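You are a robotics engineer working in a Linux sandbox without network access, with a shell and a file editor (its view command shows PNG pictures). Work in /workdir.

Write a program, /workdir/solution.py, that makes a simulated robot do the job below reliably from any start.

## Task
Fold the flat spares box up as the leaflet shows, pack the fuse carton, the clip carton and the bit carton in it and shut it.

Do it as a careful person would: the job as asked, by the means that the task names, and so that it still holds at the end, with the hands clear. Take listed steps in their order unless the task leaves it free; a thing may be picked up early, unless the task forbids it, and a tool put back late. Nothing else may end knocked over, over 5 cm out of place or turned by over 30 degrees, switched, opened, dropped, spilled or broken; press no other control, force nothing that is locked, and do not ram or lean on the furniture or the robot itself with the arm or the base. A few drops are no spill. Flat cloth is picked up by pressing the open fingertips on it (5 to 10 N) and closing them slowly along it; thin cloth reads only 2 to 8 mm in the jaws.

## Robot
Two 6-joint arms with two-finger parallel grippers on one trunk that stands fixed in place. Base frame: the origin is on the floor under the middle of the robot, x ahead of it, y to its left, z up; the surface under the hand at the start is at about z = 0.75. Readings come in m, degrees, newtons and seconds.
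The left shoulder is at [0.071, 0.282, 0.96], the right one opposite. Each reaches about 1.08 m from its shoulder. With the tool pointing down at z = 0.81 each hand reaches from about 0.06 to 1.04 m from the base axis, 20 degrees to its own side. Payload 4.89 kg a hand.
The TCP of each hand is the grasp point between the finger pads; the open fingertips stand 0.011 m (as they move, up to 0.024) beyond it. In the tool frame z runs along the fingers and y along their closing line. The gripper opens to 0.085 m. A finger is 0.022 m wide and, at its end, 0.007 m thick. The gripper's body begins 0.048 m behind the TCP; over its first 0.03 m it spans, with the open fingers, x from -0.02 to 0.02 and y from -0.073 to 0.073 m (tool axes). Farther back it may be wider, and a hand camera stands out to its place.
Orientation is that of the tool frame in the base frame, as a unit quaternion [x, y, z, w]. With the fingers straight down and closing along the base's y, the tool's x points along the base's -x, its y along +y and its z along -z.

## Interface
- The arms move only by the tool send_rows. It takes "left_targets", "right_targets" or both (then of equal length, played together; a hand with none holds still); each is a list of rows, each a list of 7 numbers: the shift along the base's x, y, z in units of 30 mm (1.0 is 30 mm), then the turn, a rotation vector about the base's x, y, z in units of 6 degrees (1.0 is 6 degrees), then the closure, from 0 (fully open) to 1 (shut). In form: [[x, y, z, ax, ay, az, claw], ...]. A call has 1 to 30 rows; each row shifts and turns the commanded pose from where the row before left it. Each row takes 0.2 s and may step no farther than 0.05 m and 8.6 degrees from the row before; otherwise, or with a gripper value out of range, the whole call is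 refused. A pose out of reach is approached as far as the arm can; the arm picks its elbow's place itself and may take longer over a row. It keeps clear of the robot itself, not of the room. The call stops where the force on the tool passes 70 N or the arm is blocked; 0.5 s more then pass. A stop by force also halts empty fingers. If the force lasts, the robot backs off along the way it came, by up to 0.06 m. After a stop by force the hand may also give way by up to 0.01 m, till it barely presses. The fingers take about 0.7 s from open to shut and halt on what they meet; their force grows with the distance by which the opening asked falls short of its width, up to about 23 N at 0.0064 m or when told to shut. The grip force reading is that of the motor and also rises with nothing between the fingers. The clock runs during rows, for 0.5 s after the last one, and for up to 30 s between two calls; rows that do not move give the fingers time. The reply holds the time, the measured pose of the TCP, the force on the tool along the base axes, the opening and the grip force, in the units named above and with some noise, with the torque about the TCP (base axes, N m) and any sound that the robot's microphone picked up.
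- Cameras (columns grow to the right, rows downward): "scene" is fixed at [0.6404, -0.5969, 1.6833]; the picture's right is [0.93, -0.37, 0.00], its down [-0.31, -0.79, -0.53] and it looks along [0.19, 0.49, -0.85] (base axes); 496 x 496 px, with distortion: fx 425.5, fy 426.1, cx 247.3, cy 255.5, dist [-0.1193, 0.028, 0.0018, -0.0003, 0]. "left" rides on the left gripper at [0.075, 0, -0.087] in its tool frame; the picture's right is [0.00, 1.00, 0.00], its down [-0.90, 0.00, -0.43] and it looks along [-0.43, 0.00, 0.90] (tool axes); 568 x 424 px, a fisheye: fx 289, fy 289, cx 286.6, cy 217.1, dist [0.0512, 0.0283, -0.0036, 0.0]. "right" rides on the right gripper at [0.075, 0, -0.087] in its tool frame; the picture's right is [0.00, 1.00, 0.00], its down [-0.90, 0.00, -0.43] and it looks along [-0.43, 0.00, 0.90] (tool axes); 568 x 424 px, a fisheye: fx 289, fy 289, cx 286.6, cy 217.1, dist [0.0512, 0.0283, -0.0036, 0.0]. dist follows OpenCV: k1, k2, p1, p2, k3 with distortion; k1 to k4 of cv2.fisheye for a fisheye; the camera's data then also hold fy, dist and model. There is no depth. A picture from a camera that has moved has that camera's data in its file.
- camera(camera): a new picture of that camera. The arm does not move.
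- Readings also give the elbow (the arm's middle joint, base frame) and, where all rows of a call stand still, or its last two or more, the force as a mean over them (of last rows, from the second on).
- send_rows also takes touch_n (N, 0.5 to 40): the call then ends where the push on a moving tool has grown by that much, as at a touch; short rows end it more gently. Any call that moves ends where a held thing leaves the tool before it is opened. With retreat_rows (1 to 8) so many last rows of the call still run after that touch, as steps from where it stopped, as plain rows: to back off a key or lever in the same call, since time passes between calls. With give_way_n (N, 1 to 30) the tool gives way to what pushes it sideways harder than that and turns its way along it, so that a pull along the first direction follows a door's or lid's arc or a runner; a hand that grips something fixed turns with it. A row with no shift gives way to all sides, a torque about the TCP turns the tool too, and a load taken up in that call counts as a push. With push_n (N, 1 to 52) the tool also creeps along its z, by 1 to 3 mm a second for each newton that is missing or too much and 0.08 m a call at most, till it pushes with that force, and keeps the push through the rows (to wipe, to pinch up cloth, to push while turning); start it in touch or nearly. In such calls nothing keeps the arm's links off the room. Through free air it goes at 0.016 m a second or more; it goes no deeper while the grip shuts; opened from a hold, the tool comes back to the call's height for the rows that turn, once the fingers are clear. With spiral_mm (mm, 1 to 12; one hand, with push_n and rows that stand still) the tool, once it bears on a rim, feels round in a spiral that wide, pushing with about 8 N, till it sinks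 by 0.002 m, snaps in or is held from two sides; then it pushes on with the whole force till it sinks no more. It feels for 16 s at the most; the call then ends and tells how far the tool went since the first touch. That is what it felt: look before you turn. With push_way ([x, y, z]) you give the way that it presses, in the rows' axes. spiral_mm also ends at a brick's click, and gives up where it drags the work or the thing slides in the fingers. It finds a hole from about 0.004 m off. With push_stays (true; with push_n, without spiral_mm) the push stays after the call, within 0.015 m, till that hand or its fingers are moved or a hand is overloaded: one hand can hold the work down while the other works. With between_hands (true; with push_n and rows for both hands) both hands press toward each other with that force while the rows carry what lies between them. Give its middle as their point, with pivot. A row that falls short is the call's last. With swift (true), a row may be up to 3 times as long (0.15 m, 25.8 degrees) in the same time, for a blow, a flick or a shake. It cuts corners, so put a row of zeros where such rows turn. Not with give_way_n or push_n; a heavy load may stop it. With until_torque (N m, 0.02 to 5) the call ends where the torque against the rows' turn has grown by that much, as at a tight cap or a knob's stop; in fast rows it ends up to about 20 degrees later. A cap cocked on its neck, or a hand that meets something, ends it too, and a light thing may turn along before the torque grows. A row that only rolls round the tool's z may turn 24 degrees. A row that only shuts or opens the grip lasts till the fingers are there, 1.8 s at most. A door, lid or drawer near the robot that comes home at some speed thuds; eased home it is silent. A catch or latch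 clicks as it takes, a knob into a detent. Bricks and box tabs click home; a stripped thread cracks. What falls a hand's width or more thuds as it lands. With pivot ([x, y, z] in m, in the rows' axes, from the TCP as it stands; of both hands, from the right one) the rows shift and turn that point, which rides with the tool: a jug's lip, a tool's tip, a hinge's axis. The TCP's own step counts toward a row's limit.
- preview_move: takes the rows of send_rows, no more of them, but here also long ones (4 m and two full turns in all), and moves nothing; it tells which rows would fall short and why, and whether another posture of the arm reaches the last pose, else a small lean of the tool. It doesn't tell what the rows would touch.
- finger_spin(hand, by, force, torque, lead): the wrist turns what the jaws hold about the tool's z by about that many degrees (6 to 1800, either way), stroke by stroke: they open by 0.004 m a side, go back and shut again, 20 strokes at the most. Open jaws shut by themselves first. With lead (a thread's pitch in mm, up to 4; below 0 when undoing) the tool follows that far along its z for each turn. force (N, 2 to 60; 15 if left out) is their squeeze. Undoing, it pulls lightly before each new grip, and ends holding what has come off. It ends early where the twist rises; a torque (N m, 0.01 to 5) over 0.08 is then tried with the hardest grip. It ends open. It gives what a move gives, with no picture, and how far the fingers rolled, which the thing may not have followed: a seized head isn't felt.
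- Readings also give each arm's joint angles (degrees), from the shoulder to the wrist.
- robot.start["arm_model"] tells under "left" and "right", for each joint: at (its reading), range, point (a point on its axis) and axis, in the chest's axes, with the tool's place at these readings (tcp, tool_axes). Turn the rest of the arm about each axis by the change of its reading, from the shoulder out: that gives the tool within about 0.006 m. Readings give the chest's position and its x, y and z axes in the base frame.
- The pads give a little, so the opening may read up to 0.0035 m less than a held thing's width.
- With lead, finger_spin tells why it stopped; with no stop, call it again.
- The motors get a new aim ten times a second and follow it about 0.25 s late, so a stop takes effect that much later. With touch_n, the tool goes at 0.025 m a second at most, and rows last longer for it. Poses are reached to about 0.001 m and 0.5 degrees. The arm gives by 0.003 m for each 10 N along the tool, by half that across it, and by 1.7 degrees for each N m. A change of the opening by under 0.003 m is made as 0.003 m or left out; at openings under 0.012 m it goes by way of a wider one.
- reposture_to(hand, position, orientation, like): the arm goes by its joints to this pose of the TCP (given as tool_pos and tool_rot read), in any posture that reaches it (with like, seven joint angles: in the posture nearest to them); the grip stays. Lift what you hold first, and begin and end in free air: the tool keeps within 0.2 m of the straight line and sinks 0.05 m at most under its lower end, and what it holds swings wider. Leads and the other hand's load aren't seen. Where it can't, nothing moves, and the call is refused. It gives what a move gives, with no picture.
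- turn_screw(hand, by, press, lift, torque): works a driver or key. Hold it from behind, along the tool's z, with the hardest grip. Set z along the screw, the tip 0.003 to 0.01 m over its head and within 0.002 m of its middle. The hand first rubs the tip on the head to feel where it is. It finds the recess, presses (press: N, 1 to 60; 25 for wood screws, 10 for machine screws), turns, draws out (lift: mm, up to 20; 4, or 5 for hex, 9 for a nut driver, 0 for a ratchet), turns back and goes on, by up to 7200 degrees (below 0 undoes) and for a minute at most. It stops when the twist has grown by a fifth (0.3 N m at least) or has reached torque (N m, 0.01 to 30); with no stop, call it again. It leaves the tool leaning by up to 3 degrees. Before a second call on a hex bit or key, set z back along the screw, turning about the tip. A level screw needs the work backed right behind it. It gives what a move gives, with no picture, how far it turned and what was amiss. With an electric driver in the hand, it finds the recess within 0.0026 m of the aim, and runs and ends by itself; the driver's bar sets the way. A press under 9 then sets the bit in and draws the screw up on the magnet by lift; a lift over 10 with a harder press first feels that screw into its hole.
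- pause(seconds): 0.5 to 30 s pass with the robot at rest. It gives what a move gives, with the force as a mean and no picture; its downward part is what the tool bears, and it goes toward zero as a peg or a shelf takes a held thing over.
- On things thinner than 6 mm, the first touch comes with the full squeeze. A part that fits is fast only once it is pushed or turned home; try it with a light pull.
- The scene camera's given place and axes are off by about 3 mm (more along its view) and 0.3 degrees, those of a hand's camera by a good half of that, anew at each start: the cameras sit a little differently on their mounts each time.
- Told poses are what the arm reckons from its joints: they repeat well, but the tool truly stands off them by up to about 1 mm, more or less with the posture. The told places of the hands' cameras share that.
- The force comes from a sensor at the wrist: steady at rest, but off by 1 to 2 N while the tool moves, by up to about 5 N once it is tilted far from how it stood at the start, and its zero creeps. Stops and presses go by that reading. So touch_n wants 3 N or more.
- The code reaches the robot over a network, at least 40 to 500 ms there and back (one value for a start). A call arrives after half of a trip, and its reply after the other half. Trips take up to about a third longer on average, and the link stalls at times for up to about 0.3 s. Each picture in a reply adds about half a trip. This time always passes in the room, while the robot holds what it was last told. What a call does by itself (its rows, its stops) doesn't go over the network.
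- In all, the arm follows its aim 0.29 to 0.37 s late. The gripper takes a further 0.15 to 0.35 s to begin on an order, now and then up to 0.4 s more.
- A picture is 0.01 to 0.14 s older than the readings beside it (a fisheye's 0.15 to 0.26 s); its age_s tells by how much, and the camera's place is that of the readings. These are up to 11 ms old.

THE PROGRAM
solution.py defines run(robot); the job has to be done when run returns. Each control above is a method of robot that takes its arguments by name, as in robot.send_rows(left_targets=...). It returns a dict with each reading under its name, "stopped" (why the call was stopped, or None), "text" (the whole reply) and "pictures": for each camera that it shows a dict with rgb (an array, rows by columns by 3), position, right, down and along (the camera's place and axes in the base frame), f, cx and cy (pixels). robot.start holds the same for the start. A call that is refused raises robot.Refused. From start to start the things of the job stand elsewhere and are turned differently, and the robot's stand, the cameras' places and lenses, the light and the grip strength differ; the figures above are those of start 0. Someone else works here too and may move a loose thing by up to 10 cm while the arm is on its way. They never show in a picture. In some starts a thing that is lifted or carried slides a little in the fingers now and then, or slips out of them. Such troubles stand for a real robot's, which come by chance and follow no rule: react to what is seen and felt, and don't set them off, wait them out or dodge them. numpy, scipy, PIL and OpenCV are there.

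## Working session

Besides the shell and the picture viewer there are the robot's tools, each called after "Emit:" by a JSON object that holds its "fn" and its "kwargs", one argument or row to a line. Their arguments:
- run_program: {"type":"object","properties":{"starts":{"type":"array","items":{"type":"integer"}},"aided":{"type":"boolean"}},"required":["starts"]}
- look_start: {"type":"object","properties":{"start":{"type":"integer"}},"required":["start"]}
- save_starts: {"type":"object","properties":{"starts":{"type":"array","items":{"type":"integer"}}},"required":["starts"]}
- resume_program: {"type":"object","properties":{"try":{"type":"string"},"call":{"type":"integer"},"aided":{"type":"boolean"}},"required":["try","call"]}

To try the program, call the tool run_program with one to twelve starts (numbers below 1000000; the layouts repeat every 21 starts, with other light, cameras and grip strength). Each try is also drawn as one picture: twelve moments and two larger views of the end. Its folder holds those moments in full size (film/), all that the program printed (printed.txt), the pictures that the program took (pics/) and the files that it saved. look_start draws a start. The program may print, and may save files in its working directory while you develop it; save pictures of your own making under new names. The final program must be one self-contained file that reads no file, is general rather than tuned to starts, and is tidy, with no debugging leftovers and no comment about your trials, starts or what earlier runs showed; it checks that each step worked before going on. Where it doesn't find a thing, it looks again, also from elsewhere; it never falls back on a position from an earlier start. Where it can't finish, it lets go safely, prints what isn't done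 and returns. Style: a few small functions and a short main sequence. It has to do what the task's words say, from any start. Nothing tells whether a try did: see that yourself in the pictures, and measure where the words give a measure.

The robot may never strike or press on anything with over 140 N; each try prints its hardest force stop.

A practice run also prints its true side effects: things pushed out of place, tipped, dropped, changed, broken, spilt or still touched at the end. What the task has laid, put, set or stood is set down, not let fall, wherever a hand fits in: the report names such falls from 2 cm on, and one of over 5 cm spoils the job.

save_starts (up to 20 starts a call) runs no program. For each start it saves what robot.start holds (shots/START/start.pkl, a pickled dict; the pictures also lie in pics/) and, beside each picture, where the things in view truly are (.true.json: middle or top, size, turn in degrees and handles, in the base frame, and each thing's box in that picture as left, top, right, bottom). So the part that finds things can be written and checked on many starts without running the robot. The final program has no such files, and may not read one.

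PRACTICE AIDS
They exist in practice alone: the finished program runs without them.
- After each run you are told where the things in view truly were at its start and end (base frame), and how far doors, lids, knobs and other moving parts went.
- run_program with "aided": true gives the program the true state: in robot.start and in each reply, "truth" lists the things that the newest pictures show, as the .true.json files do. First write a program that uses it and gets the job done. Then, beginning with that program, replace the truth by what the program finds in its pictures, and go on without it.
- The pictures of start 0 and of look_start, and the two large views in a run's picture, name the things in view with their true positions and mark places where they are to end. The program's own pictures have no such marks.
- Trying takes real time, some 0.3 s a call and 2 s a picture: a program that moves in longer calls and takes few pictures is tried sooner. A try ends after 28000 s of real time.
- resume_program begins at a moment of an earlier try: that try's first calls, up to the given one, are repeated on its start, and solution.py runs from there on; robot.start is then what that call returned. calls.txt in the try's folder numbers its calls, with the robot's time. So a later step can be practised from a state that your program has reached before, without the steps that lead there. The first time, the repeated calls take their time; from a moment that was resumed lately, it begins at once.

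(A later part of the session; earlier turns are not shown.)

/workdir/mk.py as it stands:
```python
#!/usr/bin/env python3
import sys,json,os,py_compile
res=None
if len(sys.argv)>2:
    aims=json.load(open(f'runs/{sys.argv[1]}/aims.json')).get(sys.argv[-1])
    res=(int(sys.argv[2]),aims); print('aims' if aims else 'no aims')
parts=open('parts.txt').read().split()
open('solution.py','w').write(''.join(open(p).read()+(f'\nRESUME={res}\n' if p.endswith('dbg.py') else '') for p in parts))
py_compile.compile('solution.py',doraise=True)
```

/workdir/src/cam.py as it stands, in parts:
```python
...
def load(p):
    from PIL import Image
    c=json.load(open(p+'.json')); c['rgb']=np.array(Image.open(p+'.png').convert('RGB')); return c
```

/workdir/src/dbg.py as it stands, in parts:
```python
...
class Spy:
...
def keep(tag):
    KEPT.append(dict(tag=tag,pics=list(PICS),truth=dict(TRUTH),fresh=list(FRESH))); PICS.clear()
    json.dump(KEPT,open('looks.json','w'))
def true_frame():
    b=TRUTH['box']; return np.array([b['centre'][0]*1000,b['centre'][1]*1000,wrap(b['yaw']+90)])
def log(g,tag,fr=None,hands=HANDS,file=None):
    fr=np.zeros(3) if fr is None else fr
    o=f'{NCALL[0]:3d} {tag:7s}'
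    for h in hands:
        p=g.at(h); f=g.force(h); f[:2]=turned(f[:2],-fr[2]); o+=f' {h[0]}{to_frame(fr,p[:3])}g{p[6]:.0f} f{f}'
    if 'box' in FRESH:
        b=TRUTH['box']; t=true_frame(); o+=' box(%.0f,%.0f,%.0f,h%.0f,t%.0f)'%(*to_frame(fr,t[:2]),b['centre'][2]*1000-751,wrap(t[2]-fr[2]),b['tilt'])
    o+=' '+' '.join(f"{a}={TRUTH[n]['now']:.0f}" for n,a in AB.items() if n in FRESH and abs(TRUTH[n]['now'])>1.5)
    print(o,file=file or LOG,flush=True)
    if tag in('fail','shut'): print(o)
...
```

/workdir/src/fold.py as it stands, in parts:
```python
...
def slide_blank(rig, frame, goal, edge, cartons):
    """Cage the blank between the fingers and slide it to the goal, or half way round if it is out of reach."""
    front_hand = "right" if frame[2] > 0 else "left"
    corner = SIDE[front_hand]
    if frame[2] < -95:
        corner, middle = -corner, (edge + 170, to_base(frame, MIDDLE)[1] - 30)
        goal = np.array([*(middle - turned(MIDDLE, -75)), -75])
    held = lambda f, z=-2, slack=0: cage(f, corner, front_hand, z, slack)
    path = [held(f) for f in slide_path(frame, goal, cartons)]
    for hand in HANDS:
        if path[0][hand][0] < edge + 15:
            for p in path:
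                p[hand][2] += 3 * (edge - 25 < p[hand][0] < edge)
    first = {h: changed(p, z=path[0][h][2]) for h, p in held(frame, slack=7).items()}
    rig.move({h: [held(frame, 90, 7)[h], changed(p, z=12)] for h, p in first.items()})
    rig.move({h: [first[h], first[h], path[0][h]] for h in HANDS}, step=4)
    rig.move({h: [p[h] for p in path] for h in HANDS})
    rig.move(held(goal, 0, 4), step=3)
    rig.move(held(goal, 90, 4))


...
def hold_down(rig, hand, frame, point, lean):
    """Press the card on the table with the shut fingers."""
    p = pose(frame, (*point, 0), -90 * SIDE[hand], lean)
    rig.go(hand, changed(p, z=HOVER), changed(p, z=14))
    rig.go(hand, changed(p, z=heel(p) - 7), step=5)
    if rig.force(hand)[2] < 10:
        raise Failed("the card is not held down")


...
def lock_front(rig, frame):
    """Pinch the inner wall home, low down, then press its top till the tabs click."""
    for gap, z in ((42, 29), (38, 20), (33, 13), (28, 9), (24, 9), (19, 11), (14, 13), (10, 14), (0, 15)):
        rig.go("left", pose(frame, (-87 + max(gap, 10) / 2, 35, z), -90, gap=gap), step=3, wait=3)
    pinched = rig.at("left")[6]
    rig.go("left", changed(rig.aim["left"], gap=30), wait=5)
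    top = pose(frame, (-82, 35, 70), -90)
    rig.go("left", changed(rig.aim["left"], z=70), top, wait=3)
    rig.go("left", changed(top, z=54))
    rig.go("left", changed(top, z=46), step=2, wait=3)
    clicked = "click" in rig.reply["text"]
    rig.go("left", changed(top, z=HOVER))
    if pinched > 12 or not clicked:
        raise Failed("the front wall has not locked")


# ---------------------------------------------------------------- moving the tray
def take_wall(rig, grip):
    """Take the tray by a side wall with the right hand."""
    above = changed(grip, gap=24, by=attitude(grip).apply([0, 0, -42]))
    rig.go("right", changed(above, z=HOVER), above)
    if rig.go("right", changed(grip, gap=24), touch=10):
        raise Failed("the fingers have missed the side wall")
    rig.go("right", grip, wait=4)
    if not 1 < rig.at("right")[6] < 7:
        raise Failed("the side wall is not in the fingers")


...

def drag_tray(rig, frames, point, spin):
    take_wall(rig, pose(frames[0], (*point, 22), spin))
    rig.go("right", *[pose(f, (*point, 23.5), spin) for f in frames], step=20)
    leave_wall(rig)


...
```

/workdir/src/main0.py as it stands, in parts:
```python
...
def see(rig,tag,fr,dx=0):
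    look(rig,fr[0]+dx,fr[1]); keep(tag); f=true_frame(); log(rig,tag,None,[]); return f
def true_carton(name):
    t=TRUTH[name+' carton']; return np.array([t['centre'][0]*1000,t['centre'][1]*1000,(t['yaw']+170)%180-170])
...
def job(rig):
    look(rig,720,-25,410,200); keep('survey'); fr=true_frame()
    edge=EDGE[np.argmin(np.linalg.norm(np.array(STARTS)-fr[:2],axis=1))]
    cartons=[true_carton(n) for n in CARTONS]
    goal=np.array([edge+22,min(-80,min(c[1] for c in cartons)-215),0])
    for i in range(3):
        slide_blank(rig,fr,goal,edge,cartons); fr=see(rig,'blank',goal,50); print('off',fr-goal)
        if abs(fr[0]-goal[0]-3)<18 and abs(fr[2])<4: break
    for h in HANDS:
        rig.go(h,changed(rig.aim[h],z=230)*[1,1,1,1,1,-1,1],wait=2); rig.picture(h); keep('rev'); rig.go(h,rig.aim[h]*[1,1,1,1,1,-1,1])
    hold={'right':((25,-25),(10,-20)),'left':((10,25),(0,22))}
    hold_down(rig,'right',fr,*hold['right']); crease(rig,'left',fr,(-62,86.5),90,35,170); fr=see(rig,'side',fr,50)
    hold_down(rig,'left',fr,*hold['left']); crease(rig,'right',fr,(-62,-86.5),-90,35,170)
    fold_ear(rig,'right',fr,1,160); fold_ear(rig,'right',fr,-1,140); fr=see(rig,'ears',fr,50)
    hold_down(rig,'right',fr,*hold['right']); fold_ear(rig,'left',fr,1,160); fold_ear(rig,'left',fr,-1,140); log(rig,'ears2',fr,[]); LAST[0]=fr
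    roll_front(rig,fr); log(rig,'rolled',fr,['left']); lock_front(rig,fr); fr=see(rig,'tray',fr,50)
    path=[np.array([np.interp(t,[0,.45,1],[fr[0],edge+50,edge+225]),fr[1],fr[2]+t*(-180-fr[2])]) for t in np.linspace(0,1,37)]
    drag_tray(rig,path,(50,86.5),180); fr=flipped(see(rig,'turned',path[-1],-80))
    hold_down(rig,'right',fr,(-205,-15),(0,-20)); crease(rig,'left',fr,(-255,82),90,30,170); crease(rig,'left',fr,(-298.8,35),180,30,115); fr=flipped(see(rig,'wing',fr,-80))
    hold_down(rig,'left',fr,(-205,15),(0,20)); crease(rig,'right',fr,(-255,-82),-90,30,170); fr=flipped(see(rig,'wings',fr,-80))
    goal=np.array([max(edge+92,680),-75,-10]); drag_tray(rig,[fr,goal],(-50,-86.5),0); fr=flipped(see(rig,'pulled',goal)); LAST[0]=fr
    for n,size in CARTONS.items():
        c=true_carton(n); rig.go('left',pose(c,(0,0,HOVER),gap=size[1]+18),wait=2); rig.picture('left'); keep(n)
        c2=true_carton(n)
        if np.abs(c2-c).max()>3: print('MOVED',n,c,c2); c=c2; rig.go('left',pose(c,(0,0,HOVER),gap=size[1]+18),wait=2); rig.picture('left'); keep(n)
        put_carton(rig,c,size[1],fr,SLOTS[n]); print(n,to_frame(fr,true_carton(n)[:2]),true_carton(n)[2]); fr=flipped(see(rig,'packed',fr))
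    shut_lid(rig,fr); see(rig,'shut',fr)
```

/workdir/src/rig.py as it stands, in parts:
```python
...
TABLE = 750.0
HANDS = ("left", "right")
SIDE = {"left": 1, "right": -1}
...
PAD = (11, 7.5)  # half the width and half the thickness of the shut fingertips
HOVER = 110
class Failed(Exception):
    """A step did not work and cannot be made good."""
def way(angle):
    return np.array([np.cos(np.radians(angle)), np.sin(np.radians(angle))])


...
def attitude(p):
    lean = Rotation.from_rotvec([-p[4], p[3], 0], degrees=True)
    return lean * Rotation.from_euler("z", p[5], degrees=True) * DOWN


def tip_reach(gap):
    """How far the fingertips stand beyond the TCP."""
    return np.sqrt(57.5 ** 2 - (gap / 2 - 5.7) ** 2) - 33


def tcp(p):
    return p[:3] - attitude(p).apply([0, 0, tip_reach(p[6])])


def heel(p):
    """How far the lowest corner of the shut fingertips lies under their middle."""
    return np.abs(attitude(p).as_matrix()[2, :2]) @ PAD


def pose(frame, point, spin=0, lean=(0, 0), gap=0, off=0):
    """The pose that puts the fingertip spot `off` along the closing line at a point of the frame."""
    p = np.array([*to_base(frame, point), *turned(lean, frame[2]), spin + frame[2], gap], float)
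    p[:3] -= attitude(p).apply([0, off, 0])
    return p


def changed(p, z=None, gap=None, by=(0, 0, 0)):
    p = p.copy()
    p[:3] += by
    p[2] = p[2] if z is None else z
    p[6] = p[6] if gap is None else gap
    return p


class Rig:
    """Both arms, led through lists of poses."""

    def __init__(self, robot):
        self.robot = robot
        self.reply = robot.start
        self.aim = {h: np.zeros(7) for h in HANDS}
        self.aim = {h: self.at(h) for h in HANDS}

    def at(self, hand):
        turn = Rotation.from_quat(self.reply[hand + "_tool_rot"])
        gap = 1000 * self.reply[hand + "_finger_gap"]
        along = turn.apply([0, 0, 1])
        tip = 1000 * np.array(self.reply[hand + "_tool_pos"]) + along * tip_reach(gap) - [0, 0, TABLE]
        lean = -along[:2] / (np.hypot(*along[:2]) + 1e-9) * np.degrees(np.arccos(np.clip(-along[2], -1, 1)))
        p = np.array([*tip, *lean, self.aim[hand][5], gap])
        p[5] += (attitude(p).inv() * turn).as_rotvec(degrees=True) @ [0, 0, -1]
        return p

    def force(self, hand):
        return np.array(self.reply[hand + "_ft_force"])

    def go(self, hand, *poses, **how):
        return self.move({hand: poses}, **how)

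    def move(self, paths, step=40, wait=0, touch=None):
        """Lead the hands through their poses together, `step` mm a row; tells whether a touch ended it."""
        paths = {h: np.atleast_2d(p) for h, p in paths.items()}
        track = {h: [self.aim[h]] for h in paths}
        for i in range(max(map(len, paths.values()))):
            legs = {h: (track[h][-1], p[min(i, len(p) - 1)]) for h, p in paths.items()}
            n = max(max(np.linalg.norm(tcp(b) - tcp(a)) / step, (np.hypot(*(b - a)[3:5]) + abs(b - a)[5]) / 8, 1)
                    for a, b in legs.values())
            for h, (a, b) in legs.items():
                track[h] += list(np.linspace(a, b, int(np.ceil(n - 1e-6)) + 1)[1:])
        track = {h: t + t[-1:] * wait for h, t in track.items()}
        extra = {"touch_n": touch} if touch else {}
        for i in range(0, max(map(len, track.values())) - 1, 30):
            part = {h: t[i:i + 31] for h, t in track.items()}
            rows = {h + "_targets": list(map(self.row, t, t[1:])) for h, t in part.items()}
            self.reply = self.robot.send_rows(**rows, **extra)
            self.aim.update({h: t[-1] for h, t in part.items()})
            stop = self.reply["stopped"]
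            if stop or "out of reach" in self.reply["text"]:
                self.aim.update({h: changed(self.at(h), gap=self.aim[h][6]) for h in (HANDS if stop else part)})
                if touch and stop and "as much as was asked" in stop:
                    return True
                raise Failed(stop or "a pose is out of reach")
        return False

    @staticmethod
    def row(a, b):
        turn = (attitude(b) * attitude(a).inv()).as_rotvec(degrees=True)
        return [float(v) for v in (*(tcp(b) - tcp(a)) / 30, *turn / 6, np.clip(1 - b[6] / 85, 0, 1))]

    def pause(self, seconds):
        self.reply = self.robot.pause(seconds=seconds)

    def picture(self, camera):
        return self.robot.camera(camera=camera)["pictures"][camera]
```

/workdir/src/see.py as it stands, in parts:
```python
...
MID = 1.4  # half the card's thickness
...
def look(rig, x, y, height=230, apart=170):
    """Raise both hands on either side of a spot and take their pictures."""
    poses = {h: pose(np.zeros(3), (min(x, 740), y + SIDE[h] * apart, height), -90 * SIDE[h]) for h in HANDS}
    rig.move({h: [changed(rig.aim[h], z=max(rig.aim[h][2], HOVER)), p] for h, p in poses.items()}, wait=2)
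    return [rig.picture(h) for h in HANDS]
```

View /workdir/v/a.png

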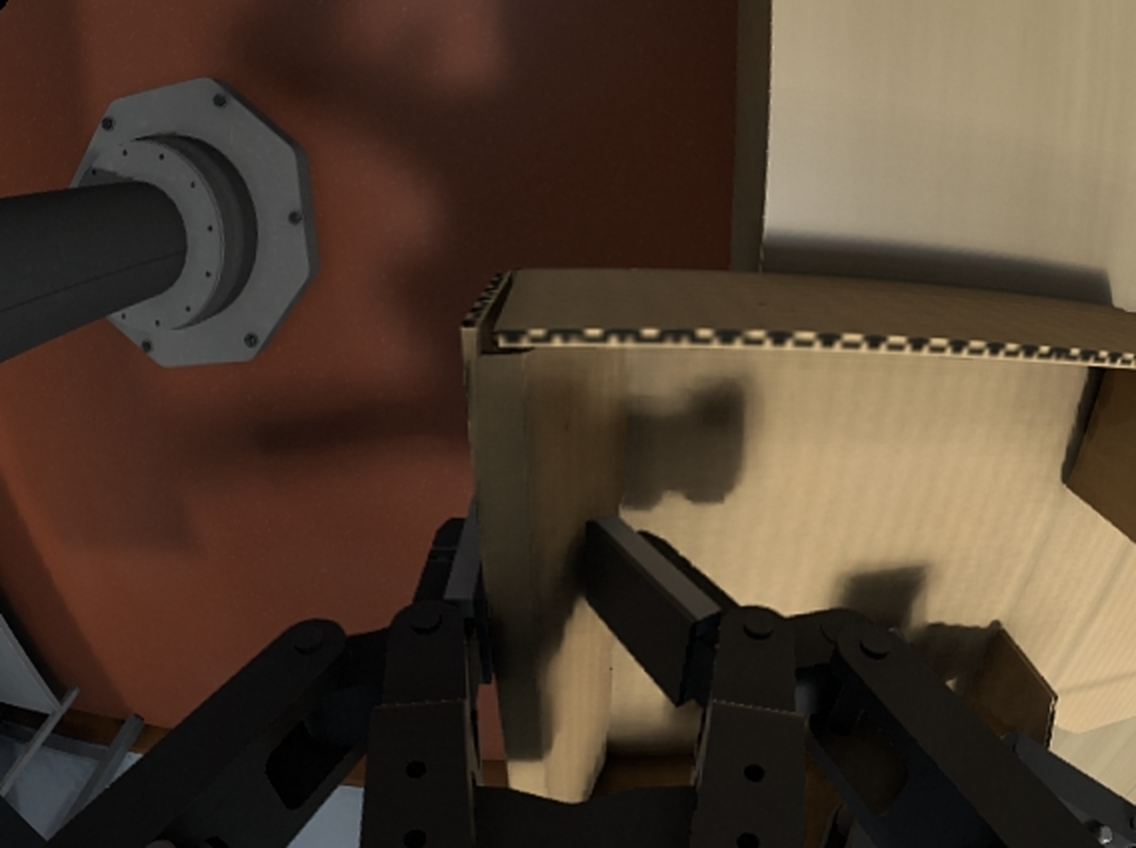

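```bash
cd /workdir
python3 - <<'E'
import re
s=open('src/rig.py').read()
a=s.index('class Rig:')
s=s[:a]+'''class Rig:
    """Both arms, led through lists of poses."""

    def __init__(self, robot):
        self.robot = robot
        self.reply = robot.start
        self.aim = {h: np.array([0, 0, 0, 0, 0, 0, self.gap(h)]) for h in HANDS}
        self.aim = {h: self.at(h) for h in HANDS}

    def gap(self, hand):
        return 1000 * self.reply[hand + "_finger_gap"]

    def force(self, hand):
        return np.array(self.reply[hand + "_ft_force"])

    def at(self, hand):
        """The measured pose, with the opening that was asked."""
        spin, gap = self.aim[hand][5:]
        turn = Rotation.from_quat(self.reply[hand + "_tool_rot"])
        along = turn.apply([0, 0, 1])
        tip = 1000 * np.array(self.reply[hand + "_tool_pos"]) + along * tip_reach(gap) - [0, 0, TABLE]
        lean = -along[:2] / (np.hypot(*along[:2]) + 1e-9) * np.degrees(np.arccos(np.clip(-along[2], -1, 1)))
        p = np.array([*tip, *lean, spin, gap])
        p[5] += (attitude(p).inv() * turn).as_rotvec(degrees=True) @ [0, 0, -1]
        return p

    def go(self, hand, *poses, **how):
        return self.move({hand: poses}, **how)

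    def move(self, paths, step=40, wait=0, touch=None):
        """Lead the hands through their poses together, `step` mm a row; tells whether a touch ended it."""
        paths = {h: np.atleast_2d(p) for h, p in paths.items()}
        self.aim.update({h: self.at(h) for h in paths if self.aim[h][2] > 85})
        track = {h: [self.aim[h]] for h in paths}
        for i in range(max(map(len, paths.values()))):
            legs = {h: (track[h][-1], p[min(i, len(p) - 1)]) for h, p in paths.items()}
            n = max(max(np.linalg.norm(tcp(b) - tcp(a)) / step, (np.hypot(*(b - a)[3:5]) + abs(b - a)[5]) / 8, 1)
                    for a, b in legs.values())
            for h, (a, b) in legs.items():
                track[h] += list(np.linspace(a, b, int(np.ceil(n - 1e-6)) + 1)[1:])
        track = {h: t + t[-1:] * wait for h, t in track.items()}
        extra = {"touch_n": touch} if touch else {}
        for i in range(0, max(map(len, track.values())) - 1, 30):
            part = {h: t[i:i + 31] for h, t in track.items()}
            rows = {h + "_targets": list(map(self.row, t, t[1:])) for h, t in part.items()}
            self.reply = self.robot.send_rows(**rows, **extra)
            self.aim.update({h: t[-1] for h, t in part.items()})
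            stop = self.reply["stopped"]
            if stop or "out of reach" in self.reply["text"]:
                asked = dict(self.aim)
                self.aim.update({h: self.at(h) for h in (HANDS if stop else part)})
                if stop and "left the tool" in stop:
                    row = i + int(re.search(r"row (\\d+)", stop)[1])
                    return self.move({h: track[h][row:] if h in track else asked[h] for h in HANDS}, step, 0, touch)
                if stop and "as much as was asked" in stop:
                    return True
                raise Failed(stop or "a pose is out of reach")
        return False

    @staticmethod
    def row(a, b):
        turn = (attitude(b) * attitude(a).inv()).as_rotvec(degrees=True)
        return [float(v) for v in (*(tcp(b) - tcp(a)) / 30, *turn / 6, np.clip(1 - b[6] / 85, 0, 1))]

    def pause(self, seconds):
        self.reply = self.robot.pause(seconds=seconds)

    def picture(self, camera):
        return self.robot.camera(camera=camera)["pictures"][camera]
'''
s='import re\n\n'+s
open('src/rig.py','w').write(s)
s=open('src/dbg.py').read()
s=s.replace("g{p[6]:.0f}","g{g.gap(h):.0f}")
open('src/dbg.py','w').write(s)
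s=open('src/fold.py').read()
s=s.replace('rig.at("left")[6]','rig.gap("left")').replace('rig.at("right")[6]','rig.gap("right")')
open('src/fold.py','w').write(s)
E
cat > exp1.py <<'E'
DX=-2
def roll_front(rig, frame):
    def at(wall, inner):
        lean = np.interp(inner, [35, 100, 140, 155], [35, 22, 22, 0])
        arm = np.interp(inner, [55, 80, 120, 145], [39, 32, 33, 44])
        c, s = way(inner or wall)
        top = way(np.interp(inner, [0, 30, 110], [0, 17, 97]))
        if inner:
            x, z = -83.6 + 6.9 * top[1] + arm * s - MID * c, 50.4 + 6.9 * top[0] + arm * c + MID * s
        else:
            x, z = -83.6 - 95 * c - MID * s, MID + 95 * s - MID * c
        gap = 46 if inner <= 90 else min(46, (x + 87) / way(lean)[0])
        return pose(frame, (x, 35, z), -90, (-lean, 0), gap, gap / 2 + np.interp(inner + lean, [80, 100], [PAD[1], 0]))

    under = changed(at(0, 0), by=(-8, 0, -38))
    outside = changed(under, by=(-28, 0, 20))
    rig.go("left", changed(outside, z=HOVER), outside, outside, under)
    rig.go("left", *[at(a, 0) for a in range(-15, 91, 5)])
    for a in range(15,156,10):
        rig.go('left',at(90,a-5),at(90,a)); log(rig,f'i{a}',LAST[0],['left'],sys.stdout)
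        if a in (55,105,135,155): rig.picture('left')
import sys
def run(robot):
    rig=Rig(Spy(robot)); RIG.append(rig); rig.picture('scene'); fr=true_frame(); LAST[0]=fr.copy(); fr[0]+=DX
    roll_front(rig,fr)
    for gap, z in ((28, 9), (24, 9), (19, 11), (14, 13), (10, 14), (0, 15)):
        rig.go("left", pose(fr, (-87 + max(gap, 10) / 2, 35, z), -90, gap=gap), step=3, wait=3); log(rig,f'g{gap}',LAST[0],HANDS,sys.stdout)
E
echo "src/rig.py src/see.py src/fold.py src/dbg.py exp1.py" > parts.txt; ./mk.py 033_start15 63
```

```text
aims
```

Emit:
{"fn": "resume_program", "kwargs": {
  "try": "033_start15",
  "call": 63,
  "aided": true
}}

```text
start 15: the program ran to its end; ended at 234 s after 28 calls; force stops 0; side effects: spares box is still touched; spares box front is still touched; spares box inner is still touched; picture: runs/036_start15/film.png
truly, at the start (base frame, m): flat spares box middle [0.837, -0.13, 0.751], turned 25.0 degrees; fuse carton middle [0.878, 0.335, 0.769], turned 101.0 degrees; flat spares box inside top [0.836, -0.128, 0.753], turned 25.0 degrees; clip carton middle [0.799, 0.314, 0.769], turned 105.0 degrees; bit carton middle [0.719, 0.292, 0.768], turned 109.0 degrees; flat spares box left back ear middle [0.689, -0.077, 0.751], turned to 0.0 degrees (shut 90.0, open 0.0); flat spares box left lid wing middle [0.651, 0.027, 0.751], turned to 0.0 degrees (shut 90.0, open 0.0); flat spares box left side middle [0.736, -0.177, 0.751], turned to 0.0 degrees (shut 90.0, open 0.0); flat spares box back wall middle [0.789, -0.029, 0.751], turned to -0.0 degrees (shut 90.0, open 0.0); flat spares box lid middle [0.744, 0.067, 0.751], turned to -0.0 degrees (shut 90.0, open 0.0); spares board middle [0.799,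 0.314, 0.754], turned 105.0 degrees; flat spares box lid flap middle [0.701, 0.159, 0.751], turned to 0.0 degrees (shut 90.0, open 0.0); flat spares box left front ear middle [0.784, -0.279, 0.751], turned to -0.0 degrees (shut 90.0, open 0.0)
truly, at the end (base frame, m): flat spares box middle [0.682, -0.077, 0.752], turned -91.0 degrees; fuse carton middle [0.878, 0.335, 0.769], turned 101.0 degrees; flat spares box inside top [0.683, -0.077, 0.753], turned -91.0 degrees; clip carton middle [0.799, 0.314, 0.769], turned 105.0 degrees; bit carton middle [0.719, 0.292, 0.768], turned 109.0 degrees; flat spares box inner wall middle [0.601, -0.076, 0.779], turned to 109.5 degrees (shut 90.0, open 0.0); flat spares box front wall middle [0.595, -0.076, 0.777], turned to 90.0 degrees (shut 90.0, open 0.0); flat spares box wall top middle [0.598, -0.076, 0.802], turned to 70.6 degrees (shut 90.0, open 0.0); flat spares box right back ear middle [0.764, -0.137, 0.776], turned to 89.8 degrees (shut 90.0, open 0.0); flat spares box right side middle [0.681, -0.163, 0.776], turned to 90.3 degrees (shut 90.0, open 0.0); flat spares box back wall middle [0.793, -0.078, 0.752], turned to 0.2 degrees (shut 90.0, open 0.0); flat spares box left side middle [0.683, 0.009, 0.777], turned to 90.3 degrees (shut 90.0, open 0.0); flat spares box left back ear middle [0.766, -0.019, 0.776], turned to 88.0 degrees (shut 90.0, open 0.0); flat spares box lid middle [0.899, -0.08, 0.752], turned to -0.1 degrees (shut 90.0, open 0.0); flat spares box right lid wing middle [0.901, -0.181, 0.752], turned to 0.1 degrees (shut 90.0, open 0.0); flat spares box left lid wing middle [0.903, 0.021, 0.752], turned to 0.1 degrees (shut 90.0, open 0.0)
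truly, parts that move: flat spares box left back ear turns from 90 (shut) to 0 (open) degrees: 0 at the start, -69.4 to 153.6 on the way, 88 at the end; flat spares box left lid wing turns from 90 (shut) to 0 (open) degrees: 0 at the start, 0 to 0.1 on the way, 0.1 at the end; flat spares box left side turns from 90 (shut) to 0 (open) degrees: 0 at the start, 0 to 158 on the way, 90.3 at the end; flat spares box back wall turns from 90 (shut) to 0 (open) degrees: -0 at the start, -1.1 to 0.2 on the way, 0.2 at the end; flat spares box lid turns from 90 (shut) to 0 (open) degrees: -0 at the start, -0.2 to 0.1 on the way, -0.1 at the end; flat spares box lid flap turns from 90 (shut) to 0 (open) degrees: 0 at the start, 0 to 0.1 on the way, 0.1 at the end; flat spares box left front ear turns from 90 (shut) to 0 (open) degrees: -0 at the start, -69.4 to 135.9 on the way, 89.6 at the end; flat spares box right front ear turns from 90 (shut) to 0 (open) degrees: -0 at the start, -69.9 to 139.8 on the way, 89.6 at the end
8  73.5]g46 f[-2.9  2.6  1.9] box(1,0,0,h0,t0) L=82 R=84 lf=92 rf=92 lb=88 rb=90 F=91 T=17 I=13
 70 i45     l[-81.2  34.9  69.3]g46 f[-2.7  2.8  2.1] box(1,0,0,h0,t0) L=82 R=84 lf=93 rf=93 lb=88 rb=90 F=91 T=27 I=13
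 71 i55     l[-75.1  34.6  65.6]g46 f[-3.1 -0.4  2. ] box(1,0,0,h0,t0) L=82 R=84 lf=94 rf=95 lb=88 rb=90 F=91 T=37 I=13
 73 i65     l[-70.8  34.6  59.9]g46 f[-2.8  2.   2. ] box(1,1,0,h0,t0) L=82 R=84 lf=96 rf=98 lb=88 rb=90 F=91 T=47 I=13
 74 i75     l[-68.5  34.6  54.6]g46 f[-1.6  0.6  2.9] box(1,1,0,h0,t0) L=83 R=83 lf=98 rf=99 lb=88 rb=90 F=91 T=56 I=13
 75 i85     l[-67.2  34.7  49.5]g47 f[-0.9  0.2  5.1] box(1,1,0,h0,t0) L=84 R=84 lf=99 rf=99 lb=88 rb=90 F=91 T=61 I=16
 76 i95     l[-67.   34.6  42.6]g47 f[0.3 0.1 3.3] box(1,1,0,h0,t0) L=86 R=86 lf=98 rf=98 lb=88 rb=90 F=91 T=71 I=19
 77 i105    l[-67.   34.7  35.9]g46 f[ 0.5 -0.3  3.4] box(1,1,0,h0,t0) L=88 R=88 lf=95 rf=95 lb=88 rb=90 F=90 T=81 I=18
 79 i115    l[-68.2  34.7  30.1]g44 f[0.4 0.2 3.1] box(1,1,0,h0,t0) L=89 R=89 lf=92 rf=92 lb=88 rb=90 F=89 T=92 I=18
 80 i125    l[-68.3  34.4  24.6]g44 f[-0.8  0.3  4.7] box(1,1,0,h0,t0) L=90 R=90 lf=92 rf=92 lb=88 rb=90 F=90 T=98 I=19
 81 i135    l[-68.5  34.5  17. ]g44 f[-0.   0.3  4.6] box(1,1,0,h0,t0) L=90 R=90 lf=91 rf=92 lb=88 rb=90 F=90 T=98 I=29
 83 i145    l[-69.5  34.4  10.6]g39 f[ 1.4 -0.4  3. ] box(1,1,0,h0,t0) L=90 R=90 lf=90 rf=90 lb=88 rb=90 F=90 T=98 I=41
 84 i155    l[-73.6  34.4   9.9]g31 f[ 2.8 -2.3  1.5] box(1,1,0,h0,t0) L=90 R=90 lf=90 rf=90 lb=88 rb=90 F=90 T=98 I=54
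 86 g28     l[-74.5  34.5   8.9]g28 f[ 2.4 -0.2  2.5] r[ 26.5 -25.5   6.3]g0 f[-1.7  2.  18.8] box(1,1,0,h0,t0) L=90 R=90 lf=90 rf=90 lb=88 rb=90 F=90 T=98 I=57
 87 g24     l[-76.1  34.3   8.5]g25 f[ 4.3 -0.8  0.4] r[ 26.5 -25.5   6.3]g0 f[-2.4  2.  18.8] box(1,0,0,h0,t0) L=90 R=90 lf=90 rf=90 lb=88 rb=90 F=89 T=97 I=62
 88 g19     l[-77.2  34.    9. ]g24 f[ 7.9 -3.9 -0.2] r[ 25.5 -25.4   6.3]g0 f[-4.4  2.  19.9] box(0,0,0,h1,t0) L=90 R=90 lf=90 rf=90 lb=88 rb=90 F=89 T=94 I=67
 89 g14     l[-81.   34.6  10. ]g18 f[ 6.2 -3.1 -1.8] r[ 25.1 -25.1   6.3]g0 f[-5.6  2.3 20.2] box(-0,1,0,h1,t0) L=90 R=90 lf=90 rf=90 lb=88 rb=90 F=89 T=79 I=89
 90 g10     l[-82.8  34.4  10.4]g14 f[ 4.8 -2.  -3.4] r[ 25.1 -25.1   6.3]g0 f[-5.9  2.1 20.1] box(-0,1,1,h1,t0) L=90 R=90 lf=90 rf=90 lb=88 rb=90 F=89 T=72 I=102
 91 g0      l[-83.8  35.   11.5]g10 f[ 0.7  0.5 -8. ] r[ 25.6 -25.    6.5]g0 f[-4.8  2.7 20.6] box(1,1,1,h0,t0) L=90 R=90 lf=90 rf=90 lb=88 rb=90 F=90 T=71 I=110
```

```bash
cd /workdir && python3 - <<'E'
s=open('src/fold.py').read()
a=s.index('def roll_front'); b=s.index('# ---------------------------------------------------------------- moving the tray')
s=s[:a]+'''def roll_front(rig, frame):
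    """Raise the front wall with the open left hand and roll the inner wall over the ears."""
    def at(wall, inner):
        lean = np.interp(inner, [35, 100, 140, 155], [35, 22, 22, 0])
        arm = np.interp(inner, [55, 80, 120, 145], [39, 32, 33, 44])
        c, s = way(inner or wall)
        top = way(np.interp(inner, [0, 30, 110], [0, 17, 97]))
        if inner:
            x, z = -85.6 + 6.9 * top[1] + arm * s - MID * c, 50.4 + 6.9 * top[0] + arm * c + MID * s
        else:
            x, z = -85.6 - 95 * c - MID * s, MID + 95 * s - MID * c
        gap = 46 if inner <= 90 else min(46, (x + 88.5) / way(lean)[0])
        return pose(frame, (x, 35, z), -90, (-lean, 0), gap, gap / 2 + np.interp(inner + lean, [80, 100], [PAD[1], 0]))

    under = changed(at(0, 0), by=(-8, 0, -38))
    outside = changed(under, by=(-28, 0, 20))
    rig.go("left", changed(outside, z=HOVER), outside, outside, under)
    rig.go("left", *[at(a, 0) for a in range(-15, 91, 5)], *[at(90, a) for a in range(5, 116, 5)], wait=1)
    rig.go("left", *[at(90, a) for a in range(120, 156, 5)], step=2.5, wait=2)


def lock_front(rig, frame):
    """Pinch the inner wall home, low down, then press its top till the tabs click."""
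    for gap, z in ((28, 9), (24, 9), (19, 11), (14, 13), (10, 14), (0, 15)):
        rig.go("left", pose(frame, (-87.5 + max(gap, 10) / 2, 35, z), -90, gap=gap), step=3, wait=3)
    pinched = rig.gap("left")
    rig.go("left", changed(rig.aim["left"], gap=30), wait=5)
    top = pose(frame, (-82, 35, 70), -90)
    rig.go("left", changed(rig.aim["left"], z=70), top, wait=3)
    rig.go("left", changed(top, z=54))
    rig.go("left", changed(top, z=46), step=2, wait=3)
    clicked = "click" in rig.reply["text"]
    rig.go("left", changed(top, z=HOVER))
    if pinched > 12 or not clicked:
        raise Failed("the front wall has not locked")


'''+s[b:]
open('src/fold.py','w').write(s)
E
cat > exp1.py <<'E'
import sys
def run(robot):
    rig=Rig(Spy(robot)); RIG.append(rig)
    top=dict(rig.aim)
    for step,z in ((4,-2),(4,-2),(3,-2),(2,-2),(4,-2),(6,-2),(8,-2),(4,-1)):
        try:
            rig.move({h:changed(top[h],z=z) for h in HANDS},step=step,wait=1); print(step,z,'ok',rig.force('right'))
        except Failed as e: print(step,z,e)
        if step==2: rig.picture('right')
        rig.move(top)
E
./mk.py 033_start19 4
```

```text
aims
```

Emit:
{"fn": "resume_program", "kwargs": {
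  "try": "033_start19",
  "call": 4,
  "aided": true
}}

```text
start 19: the program ran to its end; ended at 29 s after 17 calls; force stops 1, the hardest at 70 N; side effects: none; picture: runs/037_start19/film.png
truly, at the start (base frame, m): flat spares box middle [0.765, -0.051, 0.751], turned 143.0 degrees; fuse carton middle [0.682, 0.278, 0.769], turned -123.0 degrees; flat spares box inside top [0.764, -0.053, 0.753], turned 143.0 degrees; clip carton middle [0.754, 0.239, 0.769], turned -119.0 degrees; bit carton middle [0.826, 0.2, 0.768], turned -115.0 degrees; flat spares box right back ear middle [0.61, -0.074, 0.751], turned to 0.0 degrees (shut 90.0, open 0.0); flat spares box right lid wing middle [0.552, -0.168, 0.751], turned to 0.0 degrees (shut 90.0, open 0.0); spares board middle [0.754, 0.239, 0.754], turned -119.0 degrees; flat spares box back wall middle [0.699, -0.141, 0.751], turned to -0.0 degrees (shut 90.0, open 0.0); flat spares box lid middle [0.635, -0.226, 0.751], turned to -0.0 degrees (shut 90.0, open 0.0); flat spares box right side middle [0.676, 0.015, 0.751], turned to 0.0 degrees (shut 90.0, open 0.0); flat spares box lid flap middle [0.575, -0.307, 0.751], turned to 0.0 degrees (shut 90.0, open 0.0); flat spares box left back ear middle [0.788, -0.206, 0.751], turned to 0.0 degrees (shut 90.0, open 0.0); flat spares box left lid wing middle [0.715, -0.288, 0.751], turned to 0.0 degrees (shut 90.0, open 0.0); flat spares box right front ear middle [0.743, 0.105, 0.751], turned to -0.0 degrees (shut 90.0, open 0.0); flat spares box left side middle [0.854, -0.117, 0.751], turned to -0.0 degrees (shut 90.0, open 0.0)
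truly, at the end (base frame, m): flat spares box middle [0.765, -0.051, 0.751], turned 143.0 degrees; fuse carton middle [0.682, 0.278, 0.769], turned -123.0 degrees; flat spares box inside top [0.764, -0.053, 0.753], turned 143.0 degrees; clip carton middle [0.754, 0.239, 0.769], turned -119.0 degrees; bit carton middle [0.826, 0.2, 0.768], turned -115.0 degrees; flat spares box left back ear middle [0.788, -0.206, 0.751], turned to 0.0 degrees (shut 90.0, open 0.0); flat spares box right front ear middle [0.743, 0.105, 0.751], turned to -0.0 degrees (shut 90.0, open 0.0); flat spares box left lid wing middle [0.715, -0.288, 0.751], turned to 0.0 degrees (shut 90.0, open 0.0); spares board middle [0.754, 0.239, 0.754], turned -119.0 degrees; flat spares box front wall middle [0.831, 0.038, 0.751], turned to -0.0 degrees (shut 90.0, open 0.0); flat spares box back wall middle [0.699, -0.141, 0.751], turned to -0.0 degrees (shut 90.0, open 0.0); flat spares box lid middle [0.635, -0.226, 0.751], turned to -0.0 degrees (shut 90.0, open 0.0); flat spares box left side middle [0.854, -0.117, 0.751], turned to -0.0 degrees (shut 90.0, open 0.0); flat spares box right side middle [0.676, 0.015, 0.751], turned to 0.0 degrees (shut 90.0, open 0.0); flat spares box lid flap middle [0.575, -0.307, 0.751], turned to 0.0 degrees (shut 90.0, open 0.0); flat spares box left front ear middle [0.921, -0.027, 0.751], turned to -0.0 degrees (shut 90.0, open 0.0)
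truly, parts that move: flat spares box right back ear turns from 90 (shut) to 0 (open) degrees: 0 at the start, 0 to 0 on the way, 0 at the end; flat spares box right lid wing turns from 90 (shut) to 0 (open) degrees: 0 at the start, 0 to 0 on the way, 0 at the end; flat spares box back wall turns from 90 (shut) to 0 (open) degrees: -0 at the start, -0 to -0 on the way, -0 at the end; flat spares box lid turns from 90 (shut) to 0 (open) degrees: -0 at the start, -0 to -0 on the way, -0 at the end; flat spares box right side turns from 90 (shut) to 0 (open) degrees: 0 at the start, 0 to 0 on the way, 0 at the end; flat spares box lid flap turns from 90 (shut) to 0 (open) degrees: 0 at the start, 0 to 0 on the way, 0 at the end; flat spares box left back ear turns from 90 (shut) to 0 (open) degrees: 0 at the start, 0 to 0 on the way, 0 at the end; flat spares box left lid wing turns from 90 (shut) to 0 (open) degrees: 0 at the start, 0 to 0 on the way, 0 at the end
4 -2 ok [-1.4  0.1  5. ]
4 -2 ok [-1.1  0.   5. ]
3 -2 ok [-0.6 -0.7  4.3]
2 -2 ok [-0.9 -0.3  4.9]
4 -2 ok [-0.6 -0.4  3.7]
6 -2 stopped in row 4 (right hand): the force on the tool passed its limit at 70 N (the readings are from after the stop); the commanded pose is now the measured one
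8 -2 ok [-1.3 -1.6  4.8]
4 -1 ok [0.2 0.2 0.5]
```

```bash
cd /workdir
cat > data.py <<'E'
import json,glob,sys,numpy as np
sys.path.insert(0,'src'); import cam
def looks(run):
    fs=sorted(glob.glob(f'runs/{run}/pics/*.png'))
    out=[]
    L=json.load(open(f'runs/{run}/looks.json'))
    for l in L:
        l['files']=[fs[3+i][:-4] for _,c,i in l['pics']]
        for f,(_,c,i) in zip(l['files'],l['pics']): assert f.endswith(c),(f,c)
        l['run']=run; out.append(l)
    return out
def pics(l): return [cam.load(f) for f in l['files']]
E
python3 - <<'E'
from data import *
from PIL import Image
rows=[]
for s in (0,3,5,6,11,14,15,19):
    l=looks(f'033_start{s}')[0]
    rows.append(np.hstack([p['rgb'] for p in pics(l)]))
im=np.vstack([np.hstack(rows[i:i+2]) for i in range(0,8,2)])
Image.fromarray(im).resize((1700,1270),Image.LANCZOS).save('v/a.png')
E
```

```text
(no output)
```

View /workdir/v/a.png

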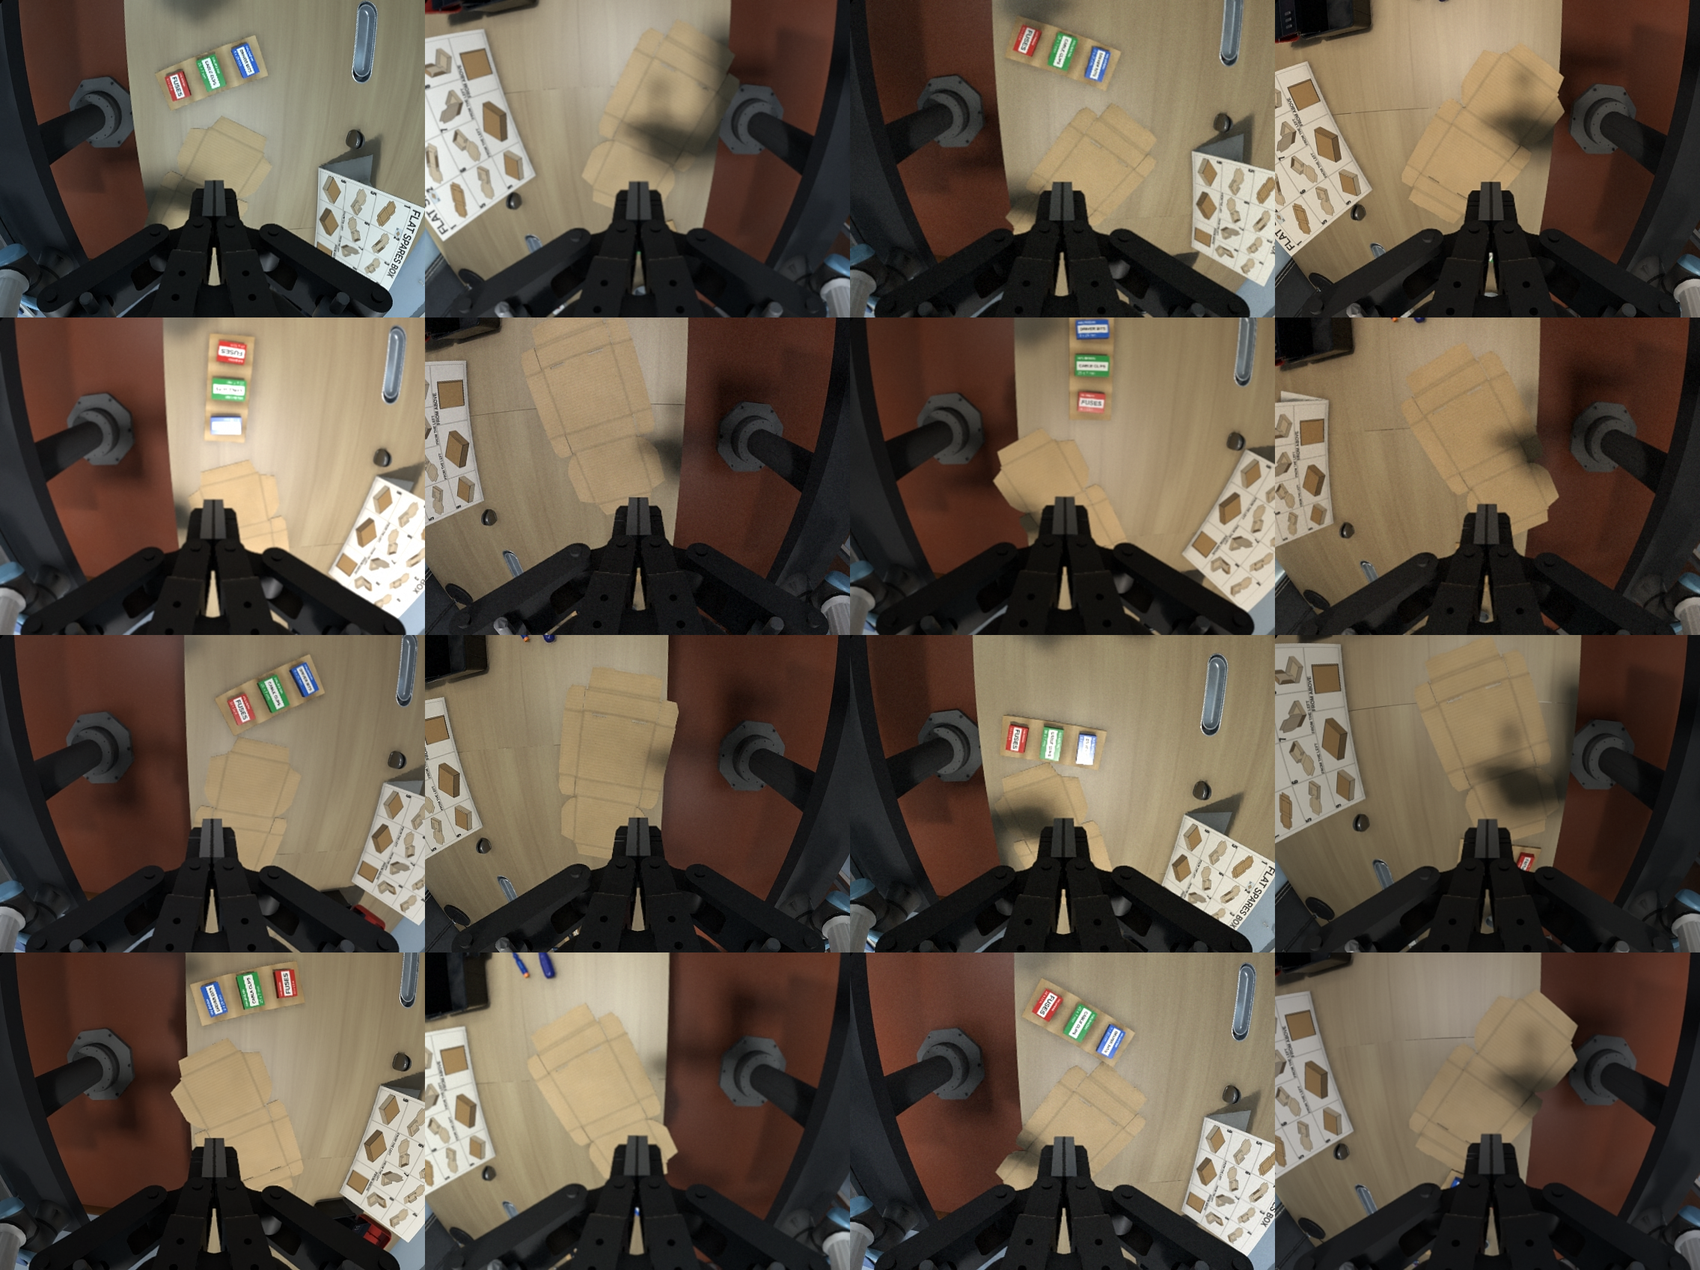

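```bash
cd /workdir && python3 - <<'E'
s=open('src/fold.py').read()
s=s.replace('''    rig.move({h: [held(frame, 90, 7)[h], changed(p, z=12)] for h, p in first.items()})
    rig.move({h: [first[h], first[h], path[0][h]] for h in HANDS}, step=4)
''','''    rig.move(held(frame, 90, 7))
    rig.move(held(frame, 7, 7), step=30)
    rig.move({h: [first[h], first[h], path[0][h]] for h in HANDS}, step=1.5)
''')
s=s.replace('''    rig.go(hand, changed(p, z=HOVER), changed(p, z=14))
    rig.go(hand, changed(p, z=heel(p) - 7), step=5)
''','''    rig.go(hand, changed(p, z=HOVER), changed(p, z=heel(p) + 8))
    rig.go(hand, changed(p, z=heel(p) - 7), step=2)
''')
s=s.replace('''def drag_tray(rig, frames, point, spin):
''','''def drag_tray(rig, frames, point, spin):
    stand_by(rig, "left")
''')
open('src/fold.py','w').write(s)
s=open('src/see.py').read()
s+='''

def stand_by(rig, hand):
    """Take a hand out of the other one's way."""
    rig.go(hand, pose(np.zeros(3), (620, 400 * SIDE[hand], 230), -90 * SIDE[hand]))
'''
open('src/see.py','w').write(s)
s=open('src/main0.py').read()
s=s.replace("look(rig,720,-25,410,200)","look(rig,720,10,410,235)")
s=s.replace("""    for h in HANDS:
        rig.go(h,changed(rig.aim[h],z=230)*[1,1,1,1,1,-1,1],wait=2); rig.picture(h); keep('rev'); rig.go(h,rig.aim[h]*[1,1,1,1,1,-1,1])
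""","")
s=s.replace("""        c=true_carton(n); rig.go('left'""","""        stand_by(rig,'right'); c=true_carton(n); rig.go('left'""")
open('src/main0.py','w').write(s)
E
echo "src/rig.py src/see.py src/fold.py src/dbg.py src/main0.py" > parts.txt; ./mk.py
```

```text
(no output)
```

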